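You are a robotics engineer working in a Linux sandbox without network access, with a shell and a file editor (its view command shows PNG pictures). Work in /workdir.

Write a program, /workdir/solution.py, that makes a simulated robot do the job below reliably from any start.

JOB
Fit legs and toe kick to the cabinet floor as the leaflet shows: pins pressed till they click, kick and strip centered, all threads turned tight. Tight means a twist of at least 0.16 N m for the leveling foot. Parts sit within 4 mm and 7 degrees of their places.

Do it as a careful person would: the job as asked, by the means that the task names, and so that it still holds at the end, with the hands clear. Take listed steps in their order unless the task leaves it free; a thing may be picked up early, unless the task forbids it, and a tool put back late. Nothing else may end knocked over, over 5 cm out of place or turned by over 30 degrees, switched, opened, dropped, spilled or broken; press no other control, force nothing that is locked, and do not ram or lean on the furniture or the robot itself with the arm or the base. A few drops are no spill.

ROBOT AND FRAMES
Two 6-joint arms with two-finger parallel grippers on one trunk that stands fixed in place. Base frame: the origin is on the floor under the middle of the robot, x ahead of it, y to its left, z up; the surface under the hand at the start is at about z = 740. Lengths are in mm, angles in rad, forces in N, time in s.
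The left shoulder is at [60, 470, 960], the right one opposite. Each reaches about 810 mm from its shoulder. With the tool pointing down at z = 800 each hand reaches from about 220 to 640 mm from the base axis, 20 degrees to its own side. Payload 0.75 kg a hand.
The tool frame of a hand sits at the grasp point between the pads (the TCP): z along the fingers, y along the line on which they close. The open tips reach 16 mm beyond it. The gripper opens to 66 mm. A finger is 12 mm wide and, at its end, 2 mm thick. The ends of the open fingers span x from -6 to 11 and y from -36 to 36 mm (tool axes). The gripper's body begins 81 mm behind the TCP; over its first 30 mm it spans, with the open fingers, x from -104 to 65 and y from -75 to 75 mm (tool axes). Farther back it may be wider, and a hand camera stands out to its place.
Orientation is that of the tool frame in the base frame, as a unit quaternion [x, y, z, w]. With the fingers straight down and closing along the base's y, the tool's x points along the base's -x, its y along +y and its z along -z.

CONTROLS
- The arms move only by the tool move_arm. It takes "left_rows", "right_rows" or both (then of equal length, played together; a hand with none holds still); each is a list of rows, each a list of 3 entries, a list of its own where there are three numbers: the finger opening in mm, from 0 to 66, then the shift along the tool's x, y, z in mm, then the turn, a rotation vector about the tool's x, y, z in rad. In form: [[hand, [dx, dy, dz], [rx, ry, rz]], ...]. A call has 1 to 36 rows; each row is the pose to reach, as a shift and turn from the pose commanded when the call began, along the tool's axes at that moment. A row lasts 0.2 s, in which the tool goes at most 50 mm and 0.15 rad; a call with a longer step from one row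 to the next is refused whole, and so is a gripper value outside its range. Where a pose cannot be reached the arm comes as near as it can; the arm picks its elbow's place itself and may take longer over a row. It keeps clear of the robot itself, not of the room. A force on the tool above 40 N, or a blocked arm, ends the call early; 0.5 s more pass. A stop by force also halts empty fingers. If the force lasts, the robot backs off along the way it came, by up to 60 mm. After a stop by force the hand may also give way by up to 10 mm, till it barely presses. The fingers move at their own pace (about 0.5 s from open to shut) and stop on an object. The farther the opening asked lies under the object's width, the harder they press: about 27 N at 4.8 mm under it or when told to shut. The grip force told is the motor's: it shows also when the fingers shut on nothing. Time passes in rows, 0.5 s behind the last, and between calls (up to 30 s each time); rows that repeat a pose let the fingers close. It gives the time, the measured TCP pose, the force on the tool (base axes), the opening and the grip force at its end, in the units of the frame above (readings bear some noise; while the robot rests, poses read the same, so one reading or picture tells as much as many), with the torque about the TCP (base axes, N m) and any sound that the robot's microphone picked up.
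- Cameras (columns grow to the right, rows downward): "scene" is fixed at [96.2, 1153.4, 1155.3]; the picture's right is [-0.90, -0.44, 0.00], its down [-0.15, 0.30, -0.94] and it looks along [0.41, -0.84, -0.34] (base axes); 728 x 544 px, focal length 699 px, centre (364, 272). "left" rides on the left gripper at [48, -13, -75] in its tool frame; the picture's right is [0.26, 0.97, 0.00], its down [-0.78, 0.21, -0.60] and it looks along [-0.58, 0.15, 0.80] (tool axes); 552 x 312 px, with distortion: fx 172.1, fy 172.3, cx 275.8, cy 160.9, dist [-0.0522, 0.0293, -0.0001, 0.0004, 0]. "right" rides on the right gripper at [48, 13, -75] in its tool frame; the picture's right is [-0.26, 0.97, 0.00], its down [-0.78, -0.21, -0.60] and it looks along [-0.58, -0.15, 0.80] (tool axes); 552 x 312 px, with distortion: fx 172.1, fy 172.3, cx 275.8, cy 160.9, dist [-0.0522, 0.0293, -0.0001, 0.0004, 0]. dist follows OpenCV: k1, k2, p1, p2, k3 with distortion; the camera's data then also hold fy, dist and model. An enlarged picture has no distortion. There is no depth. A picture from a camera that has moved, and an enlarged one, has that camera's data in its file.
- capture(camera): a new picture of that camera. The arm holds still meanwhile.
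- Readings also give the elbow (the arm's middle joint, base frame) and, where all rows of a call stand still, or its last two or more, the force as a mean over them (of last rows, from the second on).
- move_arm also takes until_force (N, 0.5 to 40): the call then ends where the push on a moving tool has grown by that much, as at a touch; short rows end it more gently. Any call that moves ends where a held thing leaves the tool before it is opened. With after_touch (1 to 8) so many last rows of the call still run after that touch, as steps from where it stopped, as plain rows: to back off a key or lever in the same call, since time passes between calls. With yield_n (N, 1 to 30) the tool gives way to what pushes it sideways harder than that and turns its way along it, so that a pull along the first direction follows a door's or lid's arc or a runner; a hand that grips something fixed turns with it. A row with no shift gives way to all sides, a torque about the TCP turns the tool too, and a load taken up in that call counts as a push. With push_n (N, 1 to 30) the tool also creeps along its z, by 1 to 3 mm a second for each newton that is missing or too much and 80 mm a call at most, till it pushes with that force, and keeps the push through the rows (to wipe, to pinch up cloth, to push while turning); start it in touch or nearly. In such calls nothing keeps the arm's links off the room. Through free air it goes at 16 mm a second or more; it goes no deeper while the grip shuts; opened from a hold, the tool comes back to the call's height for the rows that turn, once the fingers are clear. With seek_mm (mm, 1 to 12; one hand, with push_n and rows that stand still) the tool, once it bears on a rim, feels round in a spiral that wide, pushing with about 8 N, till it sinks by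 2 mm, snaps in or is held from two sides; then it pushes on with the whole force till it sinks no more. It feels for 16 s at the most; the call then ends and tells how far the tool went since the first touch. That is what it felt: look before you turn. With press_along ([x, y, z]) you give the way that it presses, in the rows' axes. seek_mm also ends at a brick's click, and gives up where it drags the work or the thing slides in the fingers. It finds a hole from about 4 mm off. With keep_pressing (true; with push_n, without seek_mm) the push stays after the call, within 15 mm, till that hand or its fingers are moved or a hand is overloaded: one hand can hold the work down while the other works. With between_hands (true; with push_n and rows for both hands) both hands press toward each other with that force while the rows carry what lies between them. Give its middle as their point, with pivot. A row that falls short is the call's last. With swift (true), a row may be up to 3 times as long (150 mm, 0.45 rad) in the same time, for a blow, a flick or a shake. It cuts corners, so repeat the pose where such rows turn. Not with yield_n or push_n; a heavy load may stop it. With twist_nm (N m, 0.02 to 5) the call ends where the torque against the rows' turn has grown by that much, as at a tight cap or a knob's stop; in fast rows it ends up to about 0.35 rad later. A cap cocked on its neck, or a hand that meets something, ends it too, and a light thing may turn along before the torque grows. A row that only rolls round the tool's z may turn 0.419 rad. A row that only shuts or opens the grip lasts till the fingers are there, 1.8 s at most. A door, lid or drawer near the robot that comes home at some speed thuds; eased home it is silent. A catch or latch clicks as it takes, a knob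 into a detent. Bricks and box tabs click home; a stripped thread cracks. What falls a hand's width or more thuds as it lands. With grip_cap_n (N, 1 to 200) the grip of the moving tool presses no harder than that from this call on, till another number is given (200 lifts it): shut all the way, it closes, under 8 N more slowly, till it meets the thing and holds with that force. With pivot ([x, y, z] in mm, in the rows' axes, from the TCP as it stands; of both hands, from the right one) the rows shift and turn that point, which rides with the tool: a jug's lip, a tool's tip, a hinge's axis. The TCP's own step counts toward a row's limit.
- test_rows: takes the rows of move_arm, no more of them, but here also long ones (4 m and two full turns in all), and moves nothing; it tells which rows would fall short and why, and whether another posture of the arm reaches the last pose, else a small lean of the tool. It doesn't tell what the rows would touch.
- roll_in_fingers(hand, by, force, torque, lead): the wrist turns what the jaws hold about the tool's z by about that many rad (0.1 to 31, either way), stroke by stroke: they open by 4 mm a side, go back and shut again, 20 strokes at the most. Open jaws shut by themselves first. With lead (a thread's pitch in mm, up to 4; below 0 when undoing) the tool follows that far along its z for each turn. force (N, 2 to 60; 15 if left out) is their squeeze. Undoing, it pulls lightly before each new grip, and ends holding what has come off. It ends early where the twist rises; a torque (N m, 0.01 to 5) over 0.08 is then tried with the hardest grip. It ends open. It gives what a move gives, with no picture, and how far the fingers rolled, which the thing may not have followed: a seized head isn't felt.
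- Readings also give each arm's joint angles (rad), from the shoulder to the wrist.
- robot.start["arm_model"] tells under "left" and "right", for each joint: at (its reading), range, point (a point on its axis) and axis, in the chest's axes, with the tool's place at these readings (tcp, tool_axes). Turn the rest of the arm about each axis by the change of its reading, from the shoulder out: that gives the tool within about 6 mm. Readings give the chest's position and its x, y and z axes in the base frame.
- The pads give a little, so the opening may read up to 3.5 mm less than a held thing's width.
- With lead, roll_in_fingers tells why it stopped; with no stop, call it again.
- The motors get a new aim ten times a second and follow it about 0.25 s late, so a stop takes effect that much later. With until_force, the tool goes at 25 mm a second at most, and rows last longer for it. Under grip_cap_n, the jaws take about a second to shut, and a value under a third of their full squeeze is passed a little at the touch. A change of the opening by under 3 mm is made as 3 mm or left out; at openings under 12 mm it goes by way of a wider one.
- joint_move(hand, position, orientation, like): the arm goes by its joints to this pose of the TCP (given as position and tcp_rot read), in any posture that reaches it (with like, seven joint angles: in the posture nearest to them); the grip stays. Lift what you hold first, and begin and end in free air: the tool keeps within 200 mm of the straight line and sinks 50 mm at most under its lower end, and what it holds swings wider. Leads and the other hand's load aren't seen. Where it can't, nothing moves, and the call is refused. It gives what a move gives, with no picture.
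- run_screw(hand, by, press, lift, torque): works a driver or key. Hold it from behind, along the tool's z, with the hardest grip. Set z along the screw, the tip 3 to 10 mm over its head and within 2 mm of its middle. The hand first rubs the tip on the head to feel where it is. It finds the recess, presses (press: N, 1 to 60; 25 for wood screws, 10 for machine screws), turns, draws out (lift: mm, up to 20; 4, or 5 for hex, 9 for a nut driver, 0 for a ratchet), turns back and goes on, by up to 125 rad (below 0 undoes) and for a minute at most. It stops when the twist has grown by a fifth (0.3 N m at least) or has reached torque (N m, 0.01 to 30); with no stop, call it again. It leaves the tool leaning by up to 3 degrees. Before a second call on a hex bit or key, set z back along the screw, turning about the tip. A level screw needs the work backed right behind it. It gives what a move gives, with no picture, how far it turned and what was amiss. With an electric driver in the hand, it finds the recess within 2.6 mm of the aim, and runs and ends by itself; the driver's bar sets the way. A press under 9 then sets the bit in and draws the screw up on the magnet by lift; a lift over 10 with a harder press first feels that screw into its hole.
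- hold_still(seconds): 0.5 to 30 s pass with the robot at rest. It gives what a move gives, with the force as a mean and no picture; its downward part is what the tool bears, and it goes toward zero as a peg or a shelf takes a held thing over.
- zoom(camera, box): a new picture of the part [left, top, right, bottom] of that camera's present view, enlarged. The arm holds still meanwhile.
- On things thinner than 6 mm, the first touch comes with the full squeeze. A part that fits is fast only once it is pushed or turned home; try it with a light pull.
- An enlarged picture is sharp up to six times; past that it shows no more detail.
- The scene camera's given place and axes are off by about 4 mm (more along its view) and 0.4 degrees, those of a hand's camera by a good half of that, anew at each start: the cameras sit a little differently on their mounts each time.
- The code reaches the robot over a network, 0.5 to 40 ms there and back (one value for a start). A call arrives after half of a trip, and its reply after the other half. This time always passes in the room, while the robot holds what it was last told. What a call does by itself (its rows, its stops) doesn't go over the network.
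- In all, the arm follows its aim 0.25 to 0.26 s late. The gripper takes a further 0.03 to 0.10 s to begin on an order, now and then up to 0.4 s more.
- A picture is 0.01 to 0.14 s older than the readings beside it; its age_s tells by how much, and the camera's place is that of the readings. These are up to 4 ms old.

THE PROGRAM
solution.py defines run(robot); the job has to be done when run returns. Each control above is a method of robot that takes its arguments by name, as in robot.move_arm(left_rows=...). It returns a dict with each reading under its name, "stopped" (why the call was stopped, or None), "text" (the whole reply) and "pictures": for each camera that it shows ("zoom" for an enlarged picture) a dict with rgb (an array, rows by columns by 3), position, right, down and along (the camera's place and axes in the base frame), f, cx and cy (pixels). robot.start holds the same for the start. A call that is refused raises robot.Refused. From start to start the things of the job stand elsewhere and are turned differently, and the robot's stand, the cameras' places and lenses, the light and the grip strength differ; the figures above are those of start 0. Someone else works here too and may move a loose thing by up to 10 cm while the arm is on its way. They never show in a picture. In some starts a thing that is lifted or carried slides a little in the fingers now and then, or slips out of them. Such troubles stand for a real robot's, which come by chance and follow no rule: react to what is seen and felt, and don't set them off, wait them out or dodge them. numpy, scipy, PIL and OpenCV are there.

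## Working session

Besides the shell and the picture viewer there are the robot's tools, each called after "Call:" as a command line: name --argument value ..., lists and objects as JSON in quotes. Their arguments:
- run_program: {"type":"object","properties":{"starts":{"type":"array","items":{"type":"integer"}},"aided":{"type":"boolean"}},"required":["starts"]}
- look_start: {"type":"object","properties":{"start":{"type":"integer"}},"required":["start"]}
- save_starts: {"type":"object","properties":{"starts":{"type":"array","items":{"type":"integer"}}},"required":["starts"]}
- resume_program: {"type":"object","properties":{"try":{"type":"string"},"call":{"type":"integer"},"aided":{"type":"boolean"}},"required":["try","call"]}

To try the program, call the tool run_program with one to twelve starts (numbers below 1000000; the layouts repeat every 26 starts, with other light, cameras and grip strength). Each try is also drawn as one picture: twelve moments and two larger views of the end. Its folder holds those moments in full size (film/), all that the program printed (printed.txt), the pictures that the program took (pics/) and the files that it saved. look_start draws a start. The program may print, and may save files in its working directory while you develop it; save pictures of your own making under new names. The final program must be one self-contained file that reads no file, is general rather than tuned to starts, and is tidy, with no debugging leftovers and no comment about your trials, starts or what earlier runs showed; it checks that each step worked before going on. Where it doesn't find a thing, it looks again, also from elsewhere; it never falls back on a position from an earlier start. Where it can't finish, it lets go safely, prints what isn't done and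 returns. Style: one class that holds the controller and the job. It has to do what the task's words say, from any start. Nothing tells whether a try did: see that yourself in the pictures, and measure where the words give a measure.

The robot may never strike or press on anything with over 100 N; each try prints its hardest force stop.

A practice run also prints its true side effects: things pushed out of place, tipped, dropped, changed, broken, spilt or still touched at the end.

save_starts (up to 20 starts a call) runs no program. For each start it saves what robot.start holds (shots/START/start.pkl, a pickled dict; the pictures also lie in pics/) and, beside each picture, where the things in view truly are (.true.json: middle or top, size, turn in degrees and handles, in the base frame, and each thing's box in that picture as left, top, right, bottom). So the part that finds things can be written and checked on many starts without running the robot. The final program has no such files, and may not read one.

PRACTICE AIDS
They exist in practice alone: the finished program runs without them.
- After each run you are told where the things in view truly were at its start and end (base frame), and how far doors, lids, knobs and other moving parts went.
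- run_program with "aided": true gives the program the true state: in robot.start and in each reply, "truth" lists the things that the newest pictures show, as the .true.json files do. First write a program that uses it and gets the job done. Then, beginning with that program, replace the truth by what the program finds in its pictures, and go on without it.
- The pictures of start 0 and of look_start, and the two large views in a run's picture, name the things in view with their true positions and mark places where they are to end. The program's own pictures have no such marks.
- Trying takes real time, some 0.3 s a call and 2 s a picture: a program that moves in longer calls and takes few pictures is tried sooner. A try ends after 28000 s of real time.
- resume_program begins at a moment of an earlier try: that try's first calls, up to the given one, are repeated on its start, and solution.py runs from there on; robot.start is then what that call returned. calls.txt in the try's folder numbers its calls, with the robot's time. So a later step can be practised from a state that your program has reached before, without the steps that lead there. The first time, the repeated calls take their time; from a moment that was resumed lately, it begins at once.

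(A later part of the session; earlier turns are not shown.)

```bash
cd /workdir; cat src/a_geom.py src/b_model.py
```

```text
"""Fit sockets, pins, legs, clips, feet, toe kick and sealing strip to a cabinet floor panel with two arms.

Things are found by laying the edges of their models on those of the pictures. The arms' readings are calibrated
on the panel, and each held part is measured in one picture with the opening that it goes into.
Lengths are in mm, poses are 4 x 4 matrices.
"""
from functools import lru_cache
from itertools import product
from types import SimpleNamespace as Record

import cv2
import numpy as np
from scipy.optimize import least_squares
from scipy.spatial import ConvexHull
from scipy.spatial.transform import Rotation

PI = np.pi
DEG = PI / 180
EX, EY, EZ = np.eye(3)


# ---------------------------------------------------------------- rigid frames

def turn(vector):
    return cv2.Rodrigues(np.asarray(vector, float))[0]


def rotvec(R):
    return Rotation.from_matrix(R[:3, :3]).as_rotvec()


def frame(p=(0, 0, 0), R=None):
    T = np.eye(4)
    T[:3, 3] = p
    if R is not None:
        T[:3, :3] = R
    return T


def inv(T):
    return frame(-T[:3, 3] @ T[:3, :3], T[:3, :3].T)


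def apply(T, P):
    return np.asarray(P) @ T[:3, :3].T + T[:3, 3]


def moved(T, shift):
    return frame(T[:3, 3] + shift, T[:3, :3])


def nudged(T, x):
    """T shifted by x[:3] and turned about its origin by x[3:], both in the outer axes."""
    return frame(T[:3, 3] + x[:3], turn(x[3:]) @ T[:3, :3])


def gap(A, B):
    """The nudge that takes B to A."""
    return np.r_[A[:3, 3] - B[:3, 3], rotvec(A[:3, :3] @ B[:3, :3].T)]


def unit(v):
    v = np.asarray(v, float)
    return v / np.maximum(np.linalg.norm(v, axis=-1, keepdims=True), 1e-9)


def norm(v):
    return float(np.linalg.norm(v))


def skew(v):
    return np.cross(np.eye(3), v)


def angle_between(a, b):
    return float(np.arccos(np.clip(unit(a) @ unit(b), -1, 1)))


def aligning(a, b):
    """The least rotation that takes direction a to direction b."""
    return turn(unit(np.cross(a, b)) * angle_between(a, b))


def heading(T):
    return float(np.arctan2(T[1, 0], T[0, 0]))


def upright(T, z):
    """T set level at height z."""
    return frame([*T[:2, 3], z], turn(EZ * heading(T)))


def spread(mm, degrees, axes=np.eye(3), lever=(0, 0, 0)):
    """Covariance of a nudge, given along axes, with the turns about a point at lever from the origin."""
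    M = np.kron(np.eye(2), axes)
    M[:3, 3:] = skew(lever) @ axes
    sigma = np.r_[np.broadcast_to(mm, 3), np.broadcast_to(degrees, 3) * DEG]
    return M @ np.diag(sigma ** 2) @ M.T


# ---------------------------------------------------------------- shapes

def shape(boxes=(), rods=(), wedges=(), rings=(), patches=(), step=1.5):
    """Convex solids with sampled edges.

    boxes: x0, x1, y0, y1, z0, z1, edge radius. rods: x, y, z0, z1, radius, edge radius.
    wedges: two level rectangles x0, x1, y0, y1, z. rings: x, y, z, radius of a bore.
    patches: x0, x1, y0, y1, z of a label.
    """
    corners, edges = [], []

    def line(a, b, n1, n2, bevel, flat=False):
        count = max(1, round(norm(b - a) / step))
        for t in (np.arange(count) + .5) / count:
            edges.append([*(a + t * (b - a)), *unit(b - a), *n1, *n2, bevel, flat])

    def circle(x, y, z, radius, n1, side, bevel, flat=False):
        for a in np.linspace(0, 2 * PI, max(14, round(2 * PI * radius / step)), endpoint=False):
            out = np.array([np.cos(a), np.sin(a), 0])
            edges.append([*([x, y, z] + radius * out), *np.cross(EZ, out), *n1, *(side * out), bevel, flat])

    def face_normal(grid, axis, side):
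        face = grid.take(side, axis)
        normal = unit(np.cross(face[1, 1] - face[0, 0], face[1, 0] - face[0, 1]))
        return normal * np.sign(normal @ (face.mean((0, 1)) - grid.mean((0, 1, 2))))

    for low, high, bevel in [((*b[:4], b[4]), (*b[:4], b[5]), b[6]) for b in boxes] + [(*w, 0) for w in wedges]:
        grid = np.array([[[[r[i], r[2 + j], r[4]] for r in (low, high)] for j in (0, 1)] for i in (0, 1)], float)
        corners.append(grid.reshape(8, 3))
        for i, j in ((0, 1), (0, 2), (1, 2)):
            for si, sj in np.ndindex(2, 2):
                line(*grid.take(sj, j).take(si, i), face_normal(grid, i, si), face_normal(grid, j, sj), bevel)
    for x, y, z0, z1, radius, bevel in rods:
        a = np.linspace(0, 2 * PI, 16, endpoint=False)
        corners.append(np.array([[x + radius * np.cos(t), y + radius * np.sin(t), z] for t in a for z in (z0, z1)]))
        circle(x, y, z0, radius, -EZ, 1, bevel)
        circle(x, y, z1, radius, EZ, 1, bevel)
    for x, y, z, radius in rings:
        circle(x, y, z, radius, EZ, 0, 0, True)
    for x0, x1, y0, y1, z in patches:
        loop = np.array([[x0, y0, z], [x1, y0, z], [x1, y1, z], [x0, y1, z]], float)
        for a, b in zip(loop, np.roll(loop, 1, 0)):
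            line(a, b, EZ, 0 * EZ, 0, True)
    planes = [np.unique(ConvexHull(c).equations.round(5), axis=0) for c in corners]
    points = np.vstack(corners)
    s = Record(corners=corners, planes=np.vstack(planes), first=np.cumsum([0] + [len(p) for p in planes[:-1]]),
               rods=rods, step=step, low=points.min(0), high=points.max(0), edges=np.reshape(edges, (-1, 14)))
    s.middle, s.radius = (s.low + s.high) / 2, norm(s.high - s.low) / 2
    p, n1, n2 = s.edges[:, :3], s.edges[:, 6:9], s.edges[:, 9:12]
    filled = sum(distance(s, p + .3 * (a * n1 + b * n2)) < 0 for a in (-1, 1) for b in (-1, 1))
    s.edges[filled != 1, 12] = 0
    s.edges[filled == 3, 6:12] = 0
    s.edges = s.edges[(filled % 2 == 1) | (s.edges[:, 13] > 0)]
    return s


def distance(s, P):
    """Lower bound of the distance from points to a shape; below zero inside it."""
    return np.maximum.reduceat(P @ s.planes[:, :3].T + s.planes[:, 3], s.first, axis=1).min(1)


def hidden(s, P, eye, skin=.25):
    """Which points the shape hides from the eye (all in the shape's frame)."""
    height = P @ s.planes[:, :3].T + s.planes[:, 3] + skin
    rate = (eye - P) @ s.planes[:, :3].T
    t = -height / np.where(abs(rate) < 1e-9, 1e-9, rate)
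    enter = np.maximum.reduceat(np.where(rate <= -1e-9, t, 0), s.first, axis=1)
    leave = np.minimum.reduceat(np.where(rate > -1e-9, t, 1), s.first, axis=1)
    return (np.maximum(enter, 0) < np.minimum(leave, 1)).any(1)


def outline(s, eye):
    """Points, tangents and weights of the edges that a shape shows to an eye in its own frame."""
    e = s.edges
    P, D, n1, n2, bevel = e[:, :3], e[:, 3:6], e[:, 6:9], e[:, 9:12], e[:, 12:13]
    ray = unit(eye - P)
    f1, f2 = (n1 * ray).sum(1), (n2 * ray).sum(1)
    rim = f1 * f2 < 0
    side = unit(np.cross(D, ray))
    side *= np.sign((side * (n1 + n2)).sum(1))[:, None]
    P = P + bevel * (np.where(rim[:, None], side, unit(n1 + n2)) - n1 - n2)
    front = (np.maximum(f1, f2) > .02) | ~n1.any(1)
    weight = np.where(rim | (e[:, 13] > 0), 1, np.where(n1.any(1) & (e[:, 12] < .6), .5, .25))
    test, P, D, weight = [e[front, :3]], [P[front]], [D[front]], [weight[front]]
    for x, y, z0, z1, radius, bevel in s.rods:
        away = eye[:2] - [x, y]
        if norm(away) > 1.05 * radius:
            z = np.arange(z0 + bevel + .5, z1 - bevel, s.step)
            for a in np.arctan2(away[1], away[0]) + np.arccos(radius / norm(away)) * np.array([-1, 1]):
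                P.append(np.c_[np.tile([x + radius * np.cos(a), y + radius * np.sin(a)], (len(z), 1)), z])
                test.append(P[-1])
                D.append(np.tile(EZ, (len(z), 1)))
                weight.append(np.ones(len(z)))
    seen = ~hidden(s, np.vstack(test), eye)
    return np.vstack(P)[seen], np.vstack(D)[seen], np.concatenate(weight)[seen]


def tube(outer, inner, z0, z1, bevel=0):
    """The four walls of a square tube, by its half widths."""
    return [(-outer, outer, inner, outer, z0, z1, bevel), (-outer, outer, -outer, -inner, z0, z1, bevel),
            (inner, outer, -inner, inner, z0, z1, bevel), (-outer, -inner, -inner, inner, z0, z1, bevel)]


# ---------------------------------------------------------------- the things of the job

TABLE = 740.
PANEL_TOP = TABLE + 18
FOOT_TOP = PANEL_TOP + 118
LEVELS = (TABLE, PANEL_TOP, FOOT_TOP)
CORNERS = [(x, y) for y in (55, -85) for x in (-150, 150)]
SOCKET_SEATS = [frame([x, y, 0], turn(EZ * PI * (x > 0))) for x, y in CORNERS]
# For each kind, in the leaflet's order: what it goes to, its seats in the panel's frame, how far above the seat
# it meets its opening, the height of the point that meets it, the dip that shows it to be in, the force that
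# takes it down, and how far above its seat it may then stay.
FITS = {
    'socket': Record(base='panel', seats=SOCKET_SEATS, entry=9., nose=-9., dip=3., force=8., slack=4.5),
    'pin': Record(base='socket', seats=[T @ frame([44, 0, 4]) for T in SOCKET_SEATS],
                  entry=14.3, nose=-14.3, dip=2., force=6., slack=7.5),
    'leg': Record(base='socket', seats=[frame([x, y, 4]) for x, y in CORNERS],
                  entry=22., nose=0., dip=3., force=4., slack=4.5),
    'clip': Record(base='leg', seats=[frame([x, y, 26]) for x, y in CORNERS[:2]],
                   entry=68., nose=0., dip=3., force=4., slack=4.5),
    'foot': Record(base='leg', seats=[frame([x, y, 94]) for x, y in CORNERS],
                   entry=12., nose=0., dip=3., force=3., slack=8.2),
    'kick': Record(base='panel', seats=[frame([0, 89.85, 29.2])], entry=24.8, force=7.),
    'strip': Record(base='panel', seats=[frame([0, 89.85, 97.2])], entry=12., force=7.),
}
# Free places on the panel where a bar can be set down between two carries.
LANES = {'kick': frame([0, 8, 0]), 'strip': frame([0, -30, 0])}
THREAD_PITCH, THREAD_TRAVEL = 2., 5.
BORES = [(side * x, row + y, 0, 3.9) for side in (-1, 1) for row in (55, -85)
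         for x, y in ((162, 13), (162, -13), (124, 0), (106, 0))]
LABELS = [(-65, 65, 53, 71, 0), (-55, 55, -40, 0, 0)]
SHAPES = {
    'panel': shape([(-190, 190, -125, 125, -18, 0, 0)], rings=BORES, patches=LABELS, step=2.5),
    'socket': shape([(-21, 56, -21, 21, 0, 4, .3), *tube(18.45, 14.45, 4, 26, .3)], rings=[(44, 0, 4, 4.6)],
                    rods=[(x, y, -9, 0, 3.4, .9) for x, y in ((-12, 13), (-12, -13), (26, 0))]),
    'pin': shape(rods=[(0, 0, 0, 14, 8, 1.5), (0, 0, -14.3, 0, 3.5, 1.9)], step=1),
    'leg': shape([(-14, 14, -14, 14, 0, 90, 1)], [(0, 0, 90, 102, 4.4, .5)]),
    'clip': shape([*tube(18.5, 14.45, 0, 24, .3), (-14, 14, 18.5, 28.5, 0, 28, .7),
                   (-14, 14, 28.5, 41.2, 0, 3.2, .2), (-14, 14, 41.2, 45.8, 0, 28, .7)]),
    'foot': shape(rods=[(0, 0, 0, 16.3, 16.6, 0), (0, 0, 16.3, 24, 23, 1)]),
    'kick': shape([(-190, 190, -6, 6, 0, 80, 1)], step=3),
    'strip': shape([(-190, 190, -9.6, 9.6, 12, 16, .9), (-190, 190, 6.5, 9.6, 0, 12, .9),
                    (-190, 190, -9.6, -6.5, 0, 12, .9)], step=3),
    'block': shape([(-100, 100, -18, 18, 0, 20, 0)], rings=[(x, 0, 20, 4.2) for x in (-75, -25, 25, 75)], step=2.5),
    'stand': shape([(-80, 80, -17, 17, 0, 6, 0), (-80, 80, -17, -6.5, 6, 18, 0), (-80, 80, 6.5, 17, 6, 18, 0)], step=3),
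    'leaflet': shape([(0, 3, -206, 206, 0, 295, 0)], step=4),
    'platform': shape([(-300, 172, -700, 700, 0, 835, 0)], [(60, y, 835, 990, 95, 0) for y in (-470, 470)], step=200),
}
MARKINGS = shape([(*label[:4], -1, 0, 0) for label in LABELS] + [(-190, 190, y - 1, y + 1, -18, 0, 0) for y in (-125, 125)]
                 + [(x - 1, x + 1, -125, 125, -18, 0, 0) for x in (-190, 190)], step=200)
LEAFLET_LEAN = turn(EY * 30 * DEG)
BODY = shape([(-30, 30, -77, 77, -108, -76, 0), (-115, -30, -25, 25, -140, -92, 0),
              (30, 65, -30, 30, -105, -68, 0), (-35, 35, -35, 35, -230, -108, 0)], step=14)
PAD_X = 3.
FINGER_TIP = np.array([PAD_X, 0, 16])


@lru_cache(None)
def fingers(opening, grow=0.):
    """Both fingers in the tool frame, thickened by grow."""
    def level(side, x0, x1, thick, z):
        return (PAD_X + x0 - grow, PAD_X + x1 + grow, *sorted(side * np.array([opening / 2, opening / 2 + thick + grow])), z)
    return shape(wedges=[w for side in (-1, 1) for w in (
        (level(side, -22, 21, 25, -50), level(side, -5, 5, 2, 16 + grow)),
        (level(side, -26, 22, 26, -80), level(side, -22, 23, 26, -45)))], step=7)


def finger_tips(opening):
    tips = shape(wedges=[((PAD_X - 11, PAD_X + 12, *sorted(side * (opening / 2 + np.array([.8, 11.5]))), -14),
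                          (PAD_X - 5, PAD_X + 5, *sorted(side * (opening / 2 + np.array([0, 1.7]))), 16))
                         for side in (-1, 1)], step=1)
    tips.edges = tips.edges[tips.edges[:, 2] > -6]
    return tips


def skin_points(s, spacing):
    """Points spread over the edges and faces of a shape."""
    points = [s.edges[:, :3], *s.corners]
    for c in s.corners:
        a, b = c[np.array(np.triu_indices(len(c), 1))[:, ::1 if len(c) == 8 else 5]]
        points += [a + t * (b - a) for t in np.linspace(0, 1, 2 + int(np.ptp(c, axis=0).max() / spacing))]
    points = np.vstack(points)
    return points[np.unique(np.round(points / spacing), axis=0, return_index=True)[1]]


@lru_cache(None)
def hand_points(opening):
    jaws = fingers(opening)
    return np.vstack([skin_points(BODY, 16), *BODY.corners, skin_points(jaws, 7), *jaws.corners])


@lru_cache(None)
def part_points(kind):
    s = SHAPES[kind]
    return np.vstack([skin_points(s, 7 if s.radius < 100 else 12), *s.corners])


# ---------------------------------------------------------------- arm kinematics

SIDE = {'left': 1, 'right': -1}
OTHER = {'left': 'right', 'right': 'left'}
UPPER_ARM, FOREARM, HAND, ELBOW_SET = np.hypot(300, 59.55), 300., 199.8, np.arctan2(59.55, 300)
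LOWEST_JOINTS = np.array([-2., -1.2, .33, -2.3, .25, -2.9])
HIGHEST_JOINTS = np.array([2., 1.21, 3., 2.3, 2.1, 2.9])
# How far each joint trails its aim by friction and by weight (rad), and how stiff it is (N m per rad).
PLAY = np.array([2.7, 6.3, 7, 3, 3.5, 2.5]) / 1000
PLAY_UNDER_WEIGHT = np.array([0, .9, 0, 0, 0, 0]) / 1000
SAG = np.array([0, -2.3, -2.2, -12, -6, 0]) / 1000
STIFFNESS = np.array([55., 265, 250, 25, 90, 10])
MIDDLE_JOINTS = np.array([.6, .4, 1.5, 0, 1.2, .5])


def shoulder(hand):
    return np.array([60., 470. * SIDE[hand], 960.])


def chain(hand, q):
    """Tool pose, joint axes and points on them, for joint angles q."""
    mirror = -SIDE[hand]
    base = turn(EZ * mirror * q[0])
    arm = base @ turn(EY * (q[1] + q[2] - PI / 2))
    rolled = arm @ turn(EX * mirror * q[3])
    R = rolled @ turn(EY * q[4]) @ turn(EX * mirror * q[5]) @ turn(EY * PI / 2)
    root = shoulder(hand)
    elbow = root + base @ [np.sin(q[1] + ELBOW_SET), 0, np.cos(q[1] + ELBOW_SET)] * UPPER_ARM
    wrist = elbow + arm[:, 0] * FOREARM
    axes = np.array([mirror * EZ, base[:, 1], base[:, 1], mirror * arm[:, 0], rolled[:, 1], mirror * R[:, 2]])
    return frame(wrist + R[:, 2] * HAND, R), axes, np.array([root, root, elbow, wrist, wrist, wrist])


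def forward(hand, q):
    return chain(hand, q)[0]


def inverse(hand, T):
    """Joint angles for tool poses with the elbow up; beyond reach the arm is left stretched."""
    mirror = -SIDE[hand]
    x, y, z = np.moveaxis(T[..., :3, 3] - T[..., :3, 2] * HAND - shoulder(hand), -1, 0)
    d = np.clip(np.sqrt(x * x + y * y + z * z), 50, UPPER_ARM + FOREARM - 1e-6)
    swing = np.arctan2(y, x)
    rise = np.arccos((UPPER_ARM ** 2 + d * d - FOREARM ** 2) / (2 * UPPER_ARM * d))
    bend = np.arccos((d * d - UPPER_ARM ** 2 - FOREARM ** 2) / (2 * UPPER_ARM * FOREARM))
    q1, q2 = np.arctan2(np.hypot(x, y), z) - rise - ELBOW_SET, bend + ELBOW_SET
    c, s, cp, sp = np.cos(swing), np.sin(swing), np.sin(q1 + q2), -np.cos(q1 + q2)
    axes = np.moveaxis(np.array([[c * cp, s * cp, -sp], [-s, c, 0 * c], [c * sp, s * sp, cp]]), (0, 1), (-2, -1))
    M = axes @ T[..., :3, :3]
    return np.stack([mirror * swing, q1, q2, mirror * np.arctan2(M[..., 1, 2], -M[..., 2, 2]),
                     np.arccos(np.clip(M[..., 0, 2], -1, 1)), mirror * np.arctan2(M[..., 0, 1], -M[..., 0, 0])], -1)


def weight_on(hand, q):
    """The torque of the arm's own weight on each joint, to scale."""
    T, axes, points = chain(hand, q)
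    masses = ((points[1] + points[2]) / 2, (points[2] + points[3]) / 2, T[:3, 3] - 120 * T[:3, 2])
    return sum(((c - points)[:, 1::-1] * axes[:, :2] * [-1, 1]).sum(1) * (np.arange(6) <= last)
               for c, last in zip(masses, (1, 2, 4))) / 110


def joint_error(hand, q, error):
    """True minus read joint angles; error holds offsets, gains and sag under the arm's weight."""
    return error[:6] + error[6:12] * (q - MIDDLE_JOINTS) + error[12:18] * weight_on(hand, q)


def pointing(yaw, tilt=0., roll=0.):
    """Tool axes: fingers down, turned by yaw, their tips swung forward by tilt and to the left by roll."""
    return turn(EZ * yaw) @ turn(-EY * tilt) @ turn(EX * roll) @ np.diag([-1., 1, -1])
```

```bash
cd /workdir; cat src/c_vis.py src/d_find.py
```

```text
# ---------------------------------------------------------------- pictures

def lens_of(picture):
    """The camera's data as the robot gives them."""
    axes = Rotation.from_matrix(np.transpose([picture['right'], picture['down'], picture['along']]))
    T = frame(picture['position'], axes.as_matrix())
    return Record(given=T, T=T, f=picture['f'], centre=np.array([picture['cx'], picture['cy']]),
                  size=np.array(picture['rgb'].shape[1::-1]))


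def box_around(lens, T, points, margin):
    """The part of the picture of a camera at T that shows world points with a margin in mm."""
    uv, depth = project(Record(T=T, f=lens.f, centre=lens.centre), points)
    pad = margin * lens.f / np.maximum(depth[:, None], 40)
    low, high = np.clip((uv - pad).min(0), 0, lens.size), np.clip((uv + pad).max(0), 0, lens.size)
    half = lens.size / 2 * np.clip(((high - low) / lens.size).max(), 1 / 5.5, 1)
    middle = np.clip((low + high) / 2, half, lens.size - half)
    return [*(middle - half).tolist(), *(middle + half).tolist()]


def make_view(picture):
    """A picture to work with. The caller sets its pose T, its screens ((shape, pose) pairs in the way) and what counts."""
    lens = lens_of(picture)
    return Record(rgb=np.asarray(picture['rgb'], np.uint8), given=lens.T, T=lens.T, f=lens.f, centre=lens.centre - .5,
                  size=lens.size, screens=[], counts=1, token=object())


def recent(count):
    """Keep what a function gave for the views that it was last asked about."""
    def wrap(function):
        kept = {}

        def cached(view, *args):
            key = (view.token, *args)
            kept[key] = kept.pop(key) if key in kept else function(view, *args)
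            if len(kept) > count:
                del kept[next(iter(kept))]
            return kept[key]
        return cached
    return wrap


def smoothed(view):
    return cv2.GaussianBlur(view.rgb.astype(np.float32), (0, 0), .7)


@recent(4)
def gradients(view):
    """The picture's slopes along its columns and rows, and their size in its grain."""
    image = smoothed(view)
    gx, gy = (cv2.Sobel(image, -1, *d, scale=1 / 8) for d in ((1, 0), (0, 1)))
    return gx * view.counts, gy * view.counts, max(float(np.median(np.sqrt((gx[::2, ::2] ** 2 + gy[::2, ::2] ** 2).mean(2)))), .3)


def project(view, P):
    Y = (P - view.T[:3, 3]) @ view.T[:3, :3]
    depth = np.maximum(Y[..., 2:], 1.)
    return Y[..., :2] / depth * view.f + view.centre, depth[..., 0]


def on_plane(view, uv, z):
    """Where the rays through pixels meet a level plane."""
    uv = np.asarray(uv, float)
    ray = np.concatenate([(uv - view.centre) / view.f, np.ones_like(uv[..., :1])], -1) @ view.T[:3, :3].T
    return view.T[:3, 3] + ray * ((z - view.T[2, 3]) / np.minimum(ray[..., 2:], -1e-3))


def in_picture(view, uv, margin=3):
    return ((uv > margin) & (uv < view.size - 1 - margin)).all(-1)


def sample(image, uv):
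    uv = uv.astype(np.float32)
    return cv2.remap(image, uv[..., 0], uv[..., 1], cv2.INTER_LINEAR, borderMode=cv2.BORDER_REPLICATE)


def unscreened(view, P, screens=()):
    free = np.ones(len(P), bool)
    for s, T in [*view.screens, *screens]:
        back = inv(T)
        free &= ~hidden(s, apply(back, P), apply(back, view.T[:3, 3]))
    return free


def visible_edges(view, s, T, screens=()):
    """Edge points of a posed shape in view: world points, pixel normals and weights."""
    P, D, weight = outline(s, apply(inv(T), view.T[:3, 3]))
    P, D = apply(T, P), D @ T[:3, :3].T
    uv, depth = project(view, P)
    along = project(view, P + .1 * D)[0] - uv
    length = np.linalg.norm(along, axis=1) * 10
    keep = in_picture(view, uv) & (depth > 20)
    keep[keep] = unscreened(view, P[keep], screens)
    weight = weight * np.minimum(1, length * s.step / 2) * np.minimum(1, 2 * length * depth / view.f)
    return P[keep], unit(along[keep])[:, ::-1] * [1, -1], weight[keep]


def edge_peaks(view, uv, normal, reach):
    """Along each normal: the offsets and strengths (0 to 1) of the edges that cross it."""
    offsets = np.arange(-reach - 1, reach + 2, dtype=float)
    line = uv[:, None] + offsets[:, None] * normal[:, None]
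    tangent = (normal[:, ::-1] * [1, -1])[:, None]
    *slopes, grain = gradients(view)
    gx, gy = (sum(sample(g, line + t * tangent) for t in (-1.2, 0, 1.2)) / 3 for g in slopes)
    nx, ny = normal[:, None, :1], normal[:, None, 1:]
    across = np.sqrt(((gx * nx + gy * ny) ** 2).mean(2))
    astray = np.sqrt(((gx * ny - gy * nx) ** 2).mean(2))
    a, b, c = across[:, :-2], across[:, 1:-1], across[:, 2:]
    peak = (b > a) & (b >= c) & (astray[:, 1:-1] < .45 * b)
    sharp = np.maximum(b - .8 * np.minimum(np.roll(across, 3, 1), np.roll(across, -3, 1))[:, 1:-1], 0)
    fine = np.clip(.5 * (a - c) / np.minimum(a - 2 * b + c, -1e-6), -.5, .5)
    return offsets[1:-1] + fine, peak * sharp ** 2 / (sharp ** 2 + (2 * grain) ** 2)


def fit(s, T0, prior, views, screens=(), blur=4., start=None):
    """The pose near T0 (covariance prior) that lays the shape's edges on those of the pictures.

    blur is how many pixels the start may be off. The result also tells the share of the edges
    that were found (score), how much of them was in view (seen) and the covariance (cov).
    """
    T, stiff = T0 if start is None else start, np.linalg.inv(prior)
    result = Record(T=T, score=0., seen=0., cov=prior, info=0 * stiff)
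    for sigma in [*np.geomspace(max(blur, .8), .8, 2 + int(2 * np.log2(max(blur, 1)))), .7]:
        found = []
        for view in views:
            P, normal, weight = visible_edges(view, s, T, screens)
            if len(P):
                uv = project(view, P)[0]
                found.append((view, apply(inv(T), P), normal, weight, uv,
                              *edge_peaks(view, uv, normal, int(2.5 * sigma + 1))))
        if not found:
            return result
        for _ in range(3):
            H, g, hit, total = np.zeros((6, 6)), np.zeros(6), 0, 0
            for view, local, normal, weight, uv0, offset, strength in found:
                P = apply(T, local)
                uv, depth = project(view, P)
                miss = offset - ((uv - uv0) * normal).sum(1)[:, None]
                like = strength * np.exp(-.5 * (miss / sigma) ** 2)
                mass = like.sum(1)
                pull = np.c_[normal * view.f, -((uv - view.centre) * normal).sum(1)] / depth[:, None] @ view.T[:3, :3].T
                J = np.c_[pull, np.cross(P - T[:3, 3], pull)]
                w = weight ** 2 * mass / (mass + .15) / (2 * sigma ** 2 + 1)
                H += J.T @ (J * w[:, None])
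                g += J.T @ (w * (like * miss).sum(1) / (mass + 1e-9))
                hit += weight @ (strength * np.exp(-.5 * (miss / 1.2) ** 2)).max(1)
                total += weight.sum()
            T = nudged(T, np.linalg.solve(H + stiff, g - stiff @ gap(T, T0)))
        result = Record(T=T, score=hit / max(total, 1e-6), seen=total, cov=np.linalg.inv(H + stiff), info=H)
    return result


@recent(60)
def ridges(view):
    """For each pixel, how clear an edge runs through it and in which direction, both from 0 to 255."""
    gx, gy, grain = gradients(view)
    xx, xy, yy = ((a * b).mean(2) for a, b in ((gx, gx), (gx, gy), (gy, gy)))
    size, angle = np.sqrt(xx + yy), .5 * np.arctan2(2 * xy, xx - yy)
    normal = np.stack([np.cos(angle), np.sin(angle)], -1)
    grid = np.stack(np.meshgrid(*map(np.arange, view.size)), -1)
    near = [sample(size, grid + k * normal) for k in (-1, 1, -3, 3)]
    sharp = np.maximum(size - .8 * np.minimum(*near[2:]), 0) * (size >= np.maximum(*near[:2]))
    return np.uint8(255 * sharp ** 2 / (sharp ** 2 + (3 * grain) ** 2)), np.uint8(angle % PI / PI * 255)


@recent(16)
def soft_ridges(view, radius):
    """Eight maps, one for each edge direction, of how near a clear edge lies, from 0 to 255."""
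    strength, angle = ridges(view)
    shares = np.float32(np.maximum(np.cos(2 * PI * (np.arange(256) / 255 - np.arange(8)[:, None] / 8)), 0) ** 3)
    return np.uint8([np.minimum(cv2.GaussianBlur(strength * share[angle], (0, 0), radius) * 2.5 * radius, 255)
                     for share in shares])


def vote(view, s, T, shifts, grid, screens=(), most=90):
    """For each shift of the posed shape, the share of its edges near edges of the picture; and their weight."""
    P, normal, weight = visible_edges(view, s, T, screens)
    if weight.sum() < 4:
        return np.zeros(len(shifts)), 0.
    total, pick = weight.sum(), np.linspace(0, len(P) - 1, min(most, len(P))).astype(int)
    P, normal, weight = P[pick], normal[pick], weight[pick]
    uv, depth = project(view, P + shifts[:, None])
    maps = soft_ridges(view, int(np.clip(round(.5 * grid * view.f / np.median(depth)), 1, 6)))
    u, v = np.moveaxis(np.clip(np.rint(uv), 0, view.size - 1).astype(int), -1, 0)
    direction = np.rint(np.arctan2(normal[:, 1], normal[:, 0]) * 8 / PI).astype(int) % 8
    return (maps[direction, v, u] * in_picture(view, uv, 0)) @ weight / weight.sum() / 255, total


# ---------------------------------------------------------------- finding things

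# For each kind: how many there are, the height of its telling face, and the least and most of its
# brightness, warmth (red over blue, logarithmic) and redness (red over green), against the table top.
LOOKS = {
    'kick': (1, 826, (.1, .9), (-1., -.2), (-.6, -.07)), 'strip': (1, 756, (.15, .85), (.3, .8), (.22, .42)),
    'block': (1, 760, (.75, 2.), (.28, .8), (.06, .3)), 'pin': (4, 748, (.2, 2.), (.8, 4.), (.38, 2.)),
    'socket': (4, 760, (0., .55), (-.35, .3), (-.15, .15)), 'foot': (4, 764, (0., .6), (-.35, .3), (-.15, .15)),
    'leg': (4, 830, (.3, 2.5), (-.4, .2), (-.2, .12)), 'clip': (2, 764, (.2, 2.5), (-.5, .15), (-.2, .12)),
    'table': (1, TABLE, (.55, 1.6), (-.15, .15), (-.1, .1)),
}
# The directions of a part that can point down when it rests on the table; the usual ones first.
DOWNS = {
    'socket': [(0, 0, -1), (0, 0, 1), (0, 1, .116), (0, -1, .116), (-1, 0, .116)],
    'pin': [(1, 0, 0), (0, 0, 1), (1, 0, -.36)], 'leg': [(0, 0, -1), (1, 0, 0)],
    'foot': [(0, 0, -1), (0, 0, 1), (1, 0, -.393), (1, 0, 0)],
    'clip': [(0, 0, -1), (1, 0, 0), (-1, 0, 0), (0, -1, 0), (0, 1, 0), (0, -.108, 1)],
    'kick': [(0, 0, -1), (0, 1, 0)], 'strip': [(0, 0, -1), (0, 1, 0), (0, -1, 0), (0, 0, 1)], 'block': [(0, 0, -1)],
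}
USUAL = {'pin': 2}
# How many turns about its z leave a part looking the same; 0 for a round one.
FOLDS = {'pin': 0, 'foot': 0, 'leg': 4, 'kick': 2, 'strip': 2, 'block': 2}
CELL = 4.
GRID = np.stack(np.meshgrid(np.arange(176, 860, CELL), np.arange(-500, 770, CELL), [0.], indexing='ij'), -1)[:, :, 0]
SPOTS = np.array([[x, y, TABLE] for x in range(275, 640, 25) for y in range(-300, 620, 25)], float)


def resting(kind, down, place, yaw, level=TABLE):
    """The pose of a part that rests on a level with its middle over place."""
    down = unit(down)
    R = turn(EZ * yaw) @ (turn(EX * PI) if down[2] > .999 else aligning(down, -EZ))
    s = SHAPES[kind]
    return frame([*(place[:2] - (R @ s.middle)[:2]), level - (np.vstack(s.corners) @ R[2]).min()], R)


def yaws(kind, down, step):
    folds = FOLDS.get(kind, 1) if abs(unit(down)[2]) > .999 else 1
    return np.arange(0, 2 * PI / folds - 1e-6, step * DEG) if folds else [0.]


def middle_of(thing):
    return apply(thing.T, SHAPES[thing.kind].middle)


def table_colour(views, panel):
    places = GRID[18:126:4, 10:-10:4].reshape(-1, 3) + EZ * TABLE
    places = places[distance(SHAPES['panel'], apply(inv(panel), places)) > 10]
    pixels = [(view, project(view, places)[0]) for view in views]
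    return np.median(np.vstack([sample(smoothed(view), uv[None])[0][in_picture(view, uv)] for view, uv in pixels]), 0)


def tint(view, kind):
    """Which pixels have the colour of a kind."""
    r, g, b = np.moveaxis((smoothed(view) + 2) / view.white, 2, 0)
    marks = (r + g + b) / 3, np.log(r / b), np.log(r / g)
    return np.prod([(m > low) & (m < high) for m, (low, high) in zip(marks, LOOKS[kind][2:])], 0).astype(np.float32)


def covered(view, screens):
    """Which pixels the posed shapes take up."""
    mask = np.zeros(view.size[::-1], np.uint8)
    for s, T in screens:
        for corners in s.corners:
            P = apply(T, corners)
            P = np.vstack([P + t * (np.roll(P, k, 0) - P) for k in (1, 2, 4) for t in (0, .25, .5, .75)])
            uv, depth = project(view, P)
            if (depth > 8).sum() > 2:
                cv2.fillConvexPoly(mask, cv2.convexHull(np.rint(uv[depth > 8]).astype(np.int32)), 1)
    return cv2.dilate(mask, np.ones((7, 7))) > 0


def heat(views, kind, screens, level=None):
    """For each cell of the table, how well the views agree that the kind's colour shows there."""
    places = GRID + EZ * (level or LOOKS[kind][1])
    screens = [(s, T) for s, T in screens if apply(T, np.vstack(s.corners))[:, 2].max() > places[0, 0, 2] - 25]
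    votes, weights = np.zeros((2, *GRID.shape[:2]))
    for view in views:
        free = ~covered(view, view.screens + screens)
        marks = tint(view, kind) * free
        if kind in ('leg', 'clip'):
            marks = np.minimum(cv2.GaussianBlur(ridges(view)[0] * marks, (0, 0), view.f / 60) / 34, 1)
        uv, depth = project(view, places)
        weight = in_picture(view, uv) * (sample(free.astype(np.float32), uv) > .5) * (300 / np.maximum(depth, 200)) ** 3
        votes += weight * sample(marks, uv)
        weights += weight
    return (votes / (weights + .15)).astype(np.float32)


def table_top(views):
    """Which cells lie on the table, whose near edge is found by its colour."""
    white = cv2.blur(heat(views, 'table', []), (21, 1))
    return (np.cumsum(white > .4, axis=0) > 2) | (GRID[..., 0] > 238)


def slide(mm=6., degrees=8.):
    """Covariance of a thing that rests on a level surface."""
    return spread([mm, mm, 1.], [.6, .6, degrees])


def agree(kind, T, views, screens=(), blur=4.):
    """Fit a resting thing in each view that shows it, and join the results."""
    s, fits = SHAPES[kind], []
    for view in views:
        uv, depth = project(view, apply(T, np.vstack(s.corners)))
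        if (in_picture(view, uv) & (depth < 520)).any() or s.radius > 90:
            fits.append(fit(s, T, spread([6, 6, 2], [1, 1, 8]), [view], screens, blur))
    fits = [f for f in fits if f.seen > 10]
    H, g = np.linalg.inv(slide(20, 20)), np.zeros(6)
    for f in fits:
        if f.score > .45:
            weight = f.info @ np.linalg.inv(np.eye(6) + spread(1.5, .3) @ f.info)
            H, g = H + weight, g + weight @ gap(f.T, T)
    seen = sum(f.seen for f in fits)
    return Record(kind=kind, T=nudged(T, np.linalg.solve(H, g) * [1, 1, 0, 0, 0, 1]), fitted=False, seen=seen,
                  score=sum(f.score * f.seen for f in fits) / (seen + 8))


def best_votes(kind, poses, views, shifts, grid, screens=()):
    """Pairs of share and pose: for each posed shape the shift that the views speak for most, best first."""
    shares, weights = np.zeros((len(poses), len(shifts))), np.full((len(poses), 1), 8.)
    for view in views:
        for k, T in enumerate(poses):
            share, weight = vote(view, SHAPES[kind], T, shifts, grid, screens)
            shares[k] += share * weight
            weights[k] += weight
    found = [(share.max(), moved(T, shifts[share.argmax()])) for T, share in zip(poses, shares / weights)]
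    return sorted(found, key=lambda pair: -pair[0])


def square(half_x, half_y, step):
    return np.array([[x, y, 0] for x in np.arange(-half_x, half_x + .1, step) for y in np.arange(-half_y, half_y + .1, step)])


def clearest(kind, place, views, screens):
    """The two views that show a part at a place best."""
    probes = np.vstack([place + z * EZ + square(20, 20, 20) for z in (0, SHAPES[kind].high[2])])

    def worth(view):
        uv, depth = project(view, probes)
        return (in_picture(view, uv, 6) & unscreened(view, probes, screens)).mean() ** 2 * min(view.f / depth.mean(), 1.3)

    return [view for view in sorted(views, key=worth)[:-3:-1] if worth(view) > .05]


def guesses(kind, place, views, screens, step):
    """The views that show a place best, and the likely rests of a part there as (share, pose, down)."""
    best, found = clearest(kind, np.r_[place[:2], TABLE], views, screens), []
    step *= .7 if kind == 'pin' else 1
    for down in DOWNS[kind][:USUAL.get(kind, 1)] if best else ():
        poses = [resting(kind, down, place, yaw) for yaw in yaws(kind, down, 20 if kind == 'pin' else 3.4 * step)]
        found += [(*pair, down) for pair in best_votes(kind, poses, best, square(7 * step, 7 * step, step), step, screens)[:3]]
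    return best, sorted(found, key=lambda guess: -guess[0])


def find_near(kind, place, views, screens):
    """The best fit of a part of that kind around a place."""
    best, likely = guesses(kind, place, views, screens, 3.)
    found = [Record(score=0.)]
    for _, T, down in likely[:6]:
        T = fit(SHAPES[kind], T, slide(), best[:1], screens, best[0].f / 85).T
        found.append(agree(kind, resting(kind, down, apply(T, SHAPES[kind].middle), yaw_of(T, kind, down)), views, screens))
    return max(found, key=lambda thing: thing.score)


def yaw_of(T, kind, down):
    return rotvec(T[:3, :3] @ resting(kind, down, EZ, 0)[:3, :3].T)[2]


def bar_guesses(kind, views, screens, level, downs):
    """Likely poses of one of the long things on a level, one for each side that it may lie on."""
    s = SHAPES[kind]
    _, width, height = abs(resting(kind, downs[0], EZ, 0)[:3, :3]) @ (s.high - s.low)
    warm = heat(views, kind, [pair for pair in screens if level < PANEL_TOP or pair[0] is not SHAPES['panel']], level + height)
    warm *= table_top(views)
    offsets, best = square(200, 200, CELL).reshape(101, 101, 3), (0, None)
    for yaw in np.arange(0, PI, 2 * DEG):
        x, y, _ = np.moveaxis(abs(offsets @ turn(EZ * yaw)), 2, 0)
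        inside = (x < s.high[0]) * np.clip(width / 2 + 2 - y, 0, 4)
        beside = (x < s.high[0] + 20) * (y < width / 2 + 22) * (inside == 0)
        match = cv2.filter2D(warm, -1, inside / inside.sum() - .7 * beside / beside.sum(), borderType=cv2.BORDER_CONSTANT)
        best = max(best, (match.max(), (GRID.reshape(-1, 3)[match.argmax()], yaw)), key=lambda pair: pair[0])
    for down in downs if best[0] > .15 else ():
        place, yaw = best[1]
        poses = [resting(kind, down, place, yaw + extra * DEG, level) for extra in np.arange(-3, 3.1, 1)]
        yield best_votes(kind, poses, views, square(6, 15, 3) @ turn(EZ * yaw).T, 3, screens)[0][1]


def find_bar(kind, views, screens, level=TABLE):
    """The best fit of one of the long things that stands upright on a level."""
    for T in bar_guesses(kind, views, screens, level, [-EZ]):
        return agree(kind, agree(kind, T, views, screens, 6).T, views, screens)
    return Record(score=0.)


def find_fallen(kind, views, things):
    """The best fit of a bar that may lie on any side, and somewhat aslant."""
    s, screens, found = SHAPES[kind], screens_of(things), []
    for level in LEVELS[:3 if kind == 'strip' else 2]:
        for downs in [DOWNS[kind]] if kind == 'strip' else [[down] for down in DOWNS[kind]]:
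            for T in bar_guesses(kind, views, screens, level, downs):
                flat = kind == 'kick' and T[2, 2] < .5
                prior = spread([6, 6, 4], [12 if flat else 1.5, 1.5, 3], upright(T, 0)[:3, :3], T[:3, :3] @ s.middle)
                found.append(Record(kind=kind, **vars(fit(s, T, prior, views, screens, 8))))
    found = [bar for bar in found if bar.seen > 100 and not any(overlap(bar, t) for t in things if t.kind == 'panel')]
    for bar in found:
        lowest = apply(bar.T, part_points(kind))[:, 2].min()
        bar.T = moved(bar.T, EZ * min(np.array(LEVELS) - lowest, key=abs))
    return max(found, key=lambda bar: bar.seen * (bar.score - .6) + 100 * bar.score, default=Record(score=0.))


def side_up(found, view, screens):
    """The fit of a strip with that side up which explains the most edges; the one found where that is in doubt."""
    s, up, fits = SHAPES['strip'], found.T[2, :3], []
    middle = apply(found.T, s.middle)
    level = min(LEVELS, key=lambda z: abs(z + 9 - middle[2]))
    for down in DOWNS['strip']:
        T = resting('strip', down, middle, heading(found.T), level)
        other = fit(s, T, spread([5, 5, .3], [.1, .1, 5], lever=T[:3, :3] @ s.middle), [view], screens, view.f / 35)
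        worth = other.seen * (other.score - .55)
        fits.append((1.3 * max(worth, 1), found) if up @ down < -.7 else (worth, other))
    return max(fits, key=lambda pair: pair[0])[1]


def end_of(view, kind, T, end):
    """How far from the middle of a posed bar its top ends on one side, its rounding included; None where it doesn't show."""
    x = np.arange(172, 245, .25)
    lines = np.array([np.c_[end * x, 0 * x + y, 0 * x + SHAPES[kind].high[2]] for y in (-2, 0, 2)])
    uv = project(view, apply(T, lines))[0]
    colour = np.log(sample(smoothed(view), uv).mean(0) + 8)
    jump = np.linalg.norm(colour[10:] - colour[:-10], axis=1) * in_picture(view, uv).all(0)[10:]
    first = np.argmax(jump > .25)
    if jump[first] > .25 and unscreened(view, apply(T, lines[1, :first + 20])).all():
        inner, outer = (np.exp(colour[np.clip(first + k, 0, len(x) - 1)]) for k in (-2, 18))
        share = np.clip((outer - np.exp(colour[first:first + 18])) @ (outer - inner) / norm(outer - inner) ** 2, 0, 1)
        return x[first] + .25 * share.sum() + .55
    return None


def find_leaflet(views, kick, screens):
    poses = [frame([max(kick[0], 650) + 75, kick[1], TABLE], turn(EZ * yaw * DEG) @ LEAFLET_LEAN) for yaw in range(-12, 13, 3)]
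    T = best_votes('leaflet', poses, views, square(95, 150, 5), 6, screens)[0][1]
    return agree('leaflet', T, views, screens, 8)


def screens_of(things):
    return [(SHAPES[thing.kind], thing.T) for thing in things if thing.kind != 'platform']


def distances(thing, z):
    """How far the cells of the table, at a height, lie from a thing."""
    return distance(SHAPES[thing.kind], apply(inv(thing.T), GRID.reshape(-1, 3) + EZ * z)).reshape(GRID.shape[:2])


def hot_spots(kind, warm, things):
    """The warmest places of a map of the table, away from the known things."""
    warm, spots = cv2.GaussianBlur(warm, (0, 0), 1 if kind == 'pin' else 2.5), []
    for thing in things:
        warm *= distances(thing, TABLE + 12) > (2 if kind == 'pin' else 8)
    while warm.max() > .1 and len(spots) < 40:
        spots.append(GRID.reshape(-1, 3)[warm.argmax()])
        warm *= np.linalg.norm(GRID - spots[-1], axis=2) > (20 if kind == 'pin' else 32)
    return spots


def around(place, things):
    return [t for t in things if norm(middle_of(t)[:2] - place[:2]) < SHAPES[t.kind].radius + 110]


def find_parts(kind, views, things):
    """The parts of a kind that stand on the table, away from the known things."""
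    wanted, top, found = LOOKS[kind][0], table_top(views), []
    ranked = [guess for spot in hot_spots(kind, heat(views, kind, screens_of(things)) * top, things)
              for guess in guesses(kind, spot, views, screens_of(around(spot, things)), 5.)[1][:1]]
    for _, T, _ in sorted(ranked, key=lambda guess: -guess[0])[:3 * wanted + 3]:
        place = apply(T, SHAPES[kind].middle)
        if sum(part.score > .55 for part in found) < wanted and all(norm(middle_of(part) - place) > 18 for part in found):
            near = around(place, things + found)
            part = find_near(kind, place, views, screens_of(near))
            if (part.score > .4 and top.flat[np.linalg.norm(GRID - middle_of(part), axis=2).argmin()]
                    and not any(overlap(part, other) for other in near)):
                found.append(part)
    return sorted(found, key=lambda part: -part.score)[:wanted]


def novel(view, things):
    """A view in which only those edges count that no known thing explains."""
    known = covered(view, view.screens + [(MARKINGS if t.kind == 'panel' else SHAPES[t.kind], t.T) for t in things])
    return Record(**{**vars(view), 'counts': ~known[..., None], 'token': object(), 'plain': view})


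def stray_spots(kind, views, things, panel):
    """Places on the table or the panel where something of a kind's looks shows."""
    others = [thing for thing in things if thing is not panel]
    inside = distances(panel, PANEL_TOP - 5) < 0
    low, high = (heat(views, kind, screens_of(others) + [(MARKINGS, panel.T)], z + 14) for z in (TABLE, PANEL_TOP))
    return hot_spots(kind, np.where(inside, high, low) * table_top(views), others)


def grounded(place, things):
    """The point of the table, the panel or a fitted socket's tab under a place."""
    for kind, level in (('socket', PANEL_TOP + 4), ('panel', PANEL_TOP)):
        points = [apply(inv(thing.T), place) for thing in things if thing.kind == kind and thing.fitted]
        if any(((P > SHAPES[kind].low) & (P < SHAPES[kind].high))[:2].all() for P in points):
            return np.r_[place[:2], level]
    return np.r_[place[:2], TABLE]


def find_strays(kind, place, views, things):
    """Fits of a part that lies on any side around a place, or leans on something; worth tells how much each explains."""
    s, near, found = SHAPES[kind], around(place, things), []
    screens, step = screens_of(near), 2.5 if kind == 'pin' else 4
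    best = clearest(kind, place, views, screens)
    cone = unit([[.38 * np.cos(a), .38 * np.sin(a), 1] for a in np.arange(6) * PI / 3 + .5])
    for leaning in (False, True) if best else ():
        downs = [aligning(EZ + [1e-3, 0, 0], down) @ side for down in DOWNS[kind] for side in cone] if leaning else DOWNS[kind]
        poses = [resting(kind, down, place, yaw, place[2]) for down in downs for yaw in yaws(kind, down, 15)]
        for _, T in best_votes(kind, poses, best[:1], square(9 * step, 9 * step, step), step)[:24 if leaning else 14]:
            lever = T[:3, :3] @ s.middle
            prior = spread([6, 6, 5], 10, lever=lever) if leaning else spread([6, 6, 1], [.6, .6, 8], lever=lever)
            T = fit(s, T, prior, best[:1], screens, best[0].f / 70).T
            if leaning and len(best) > 1:
                ray = unit(T[:3, 3] + lever - best[0].T[:3, 3])
                T = best_votes(kind, [T], best, ray * np.arange(-24, 25, 3)[:, None], 3)[0][1]
            part = Record(kind=kind, T=fit(s, T, prior, best, screens).T, fitted=False)
            lowest = apply(part.T, part_points(kind))[:, 2].min()
            if TABLE - 4 < lowest < max(place[2], PANEL_TOP) + 6 and not any(overlap(part, t) for t in near if t.kind == 'panel'):
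                tight = spread(1.5, .7, lever=lever)
                fits = [[fit(s, part.T, tight, [v], screens, 2.5) for v in (view, view.plain)] for view in best]
                new, hits = np.sum([[f.seen * f.score for f in pair] for pair in fits], 0)
                seen = sum(plain.seen for _, plain in fits)
                part.score, part.worth = hits / (seen + 8), (.6 * new + .4 * hits - .32 * seen) * (.85 if leaning else 1)
                found.append(part)
    return sorted(found, key=lambda part: -part.worth)


def credible(kind, found):
    """Whether a close look found a part. A standing leg mirrors what is around it and shows only some of its edges."""
    return found.score > (.36 if kind == 'leg' and found.T[2, 2] > .9 else .47)


def overlap(a, b):
    """Whether a would stand inside the bounds of b."""
    s, P = SHAPES[b.kind], apply(inv(b.T) @ a.T, part_points(a.kind))
    return ((P > s.low + 3.5) & (P < s.high - 3.5)).all(1).mean() > .02
```

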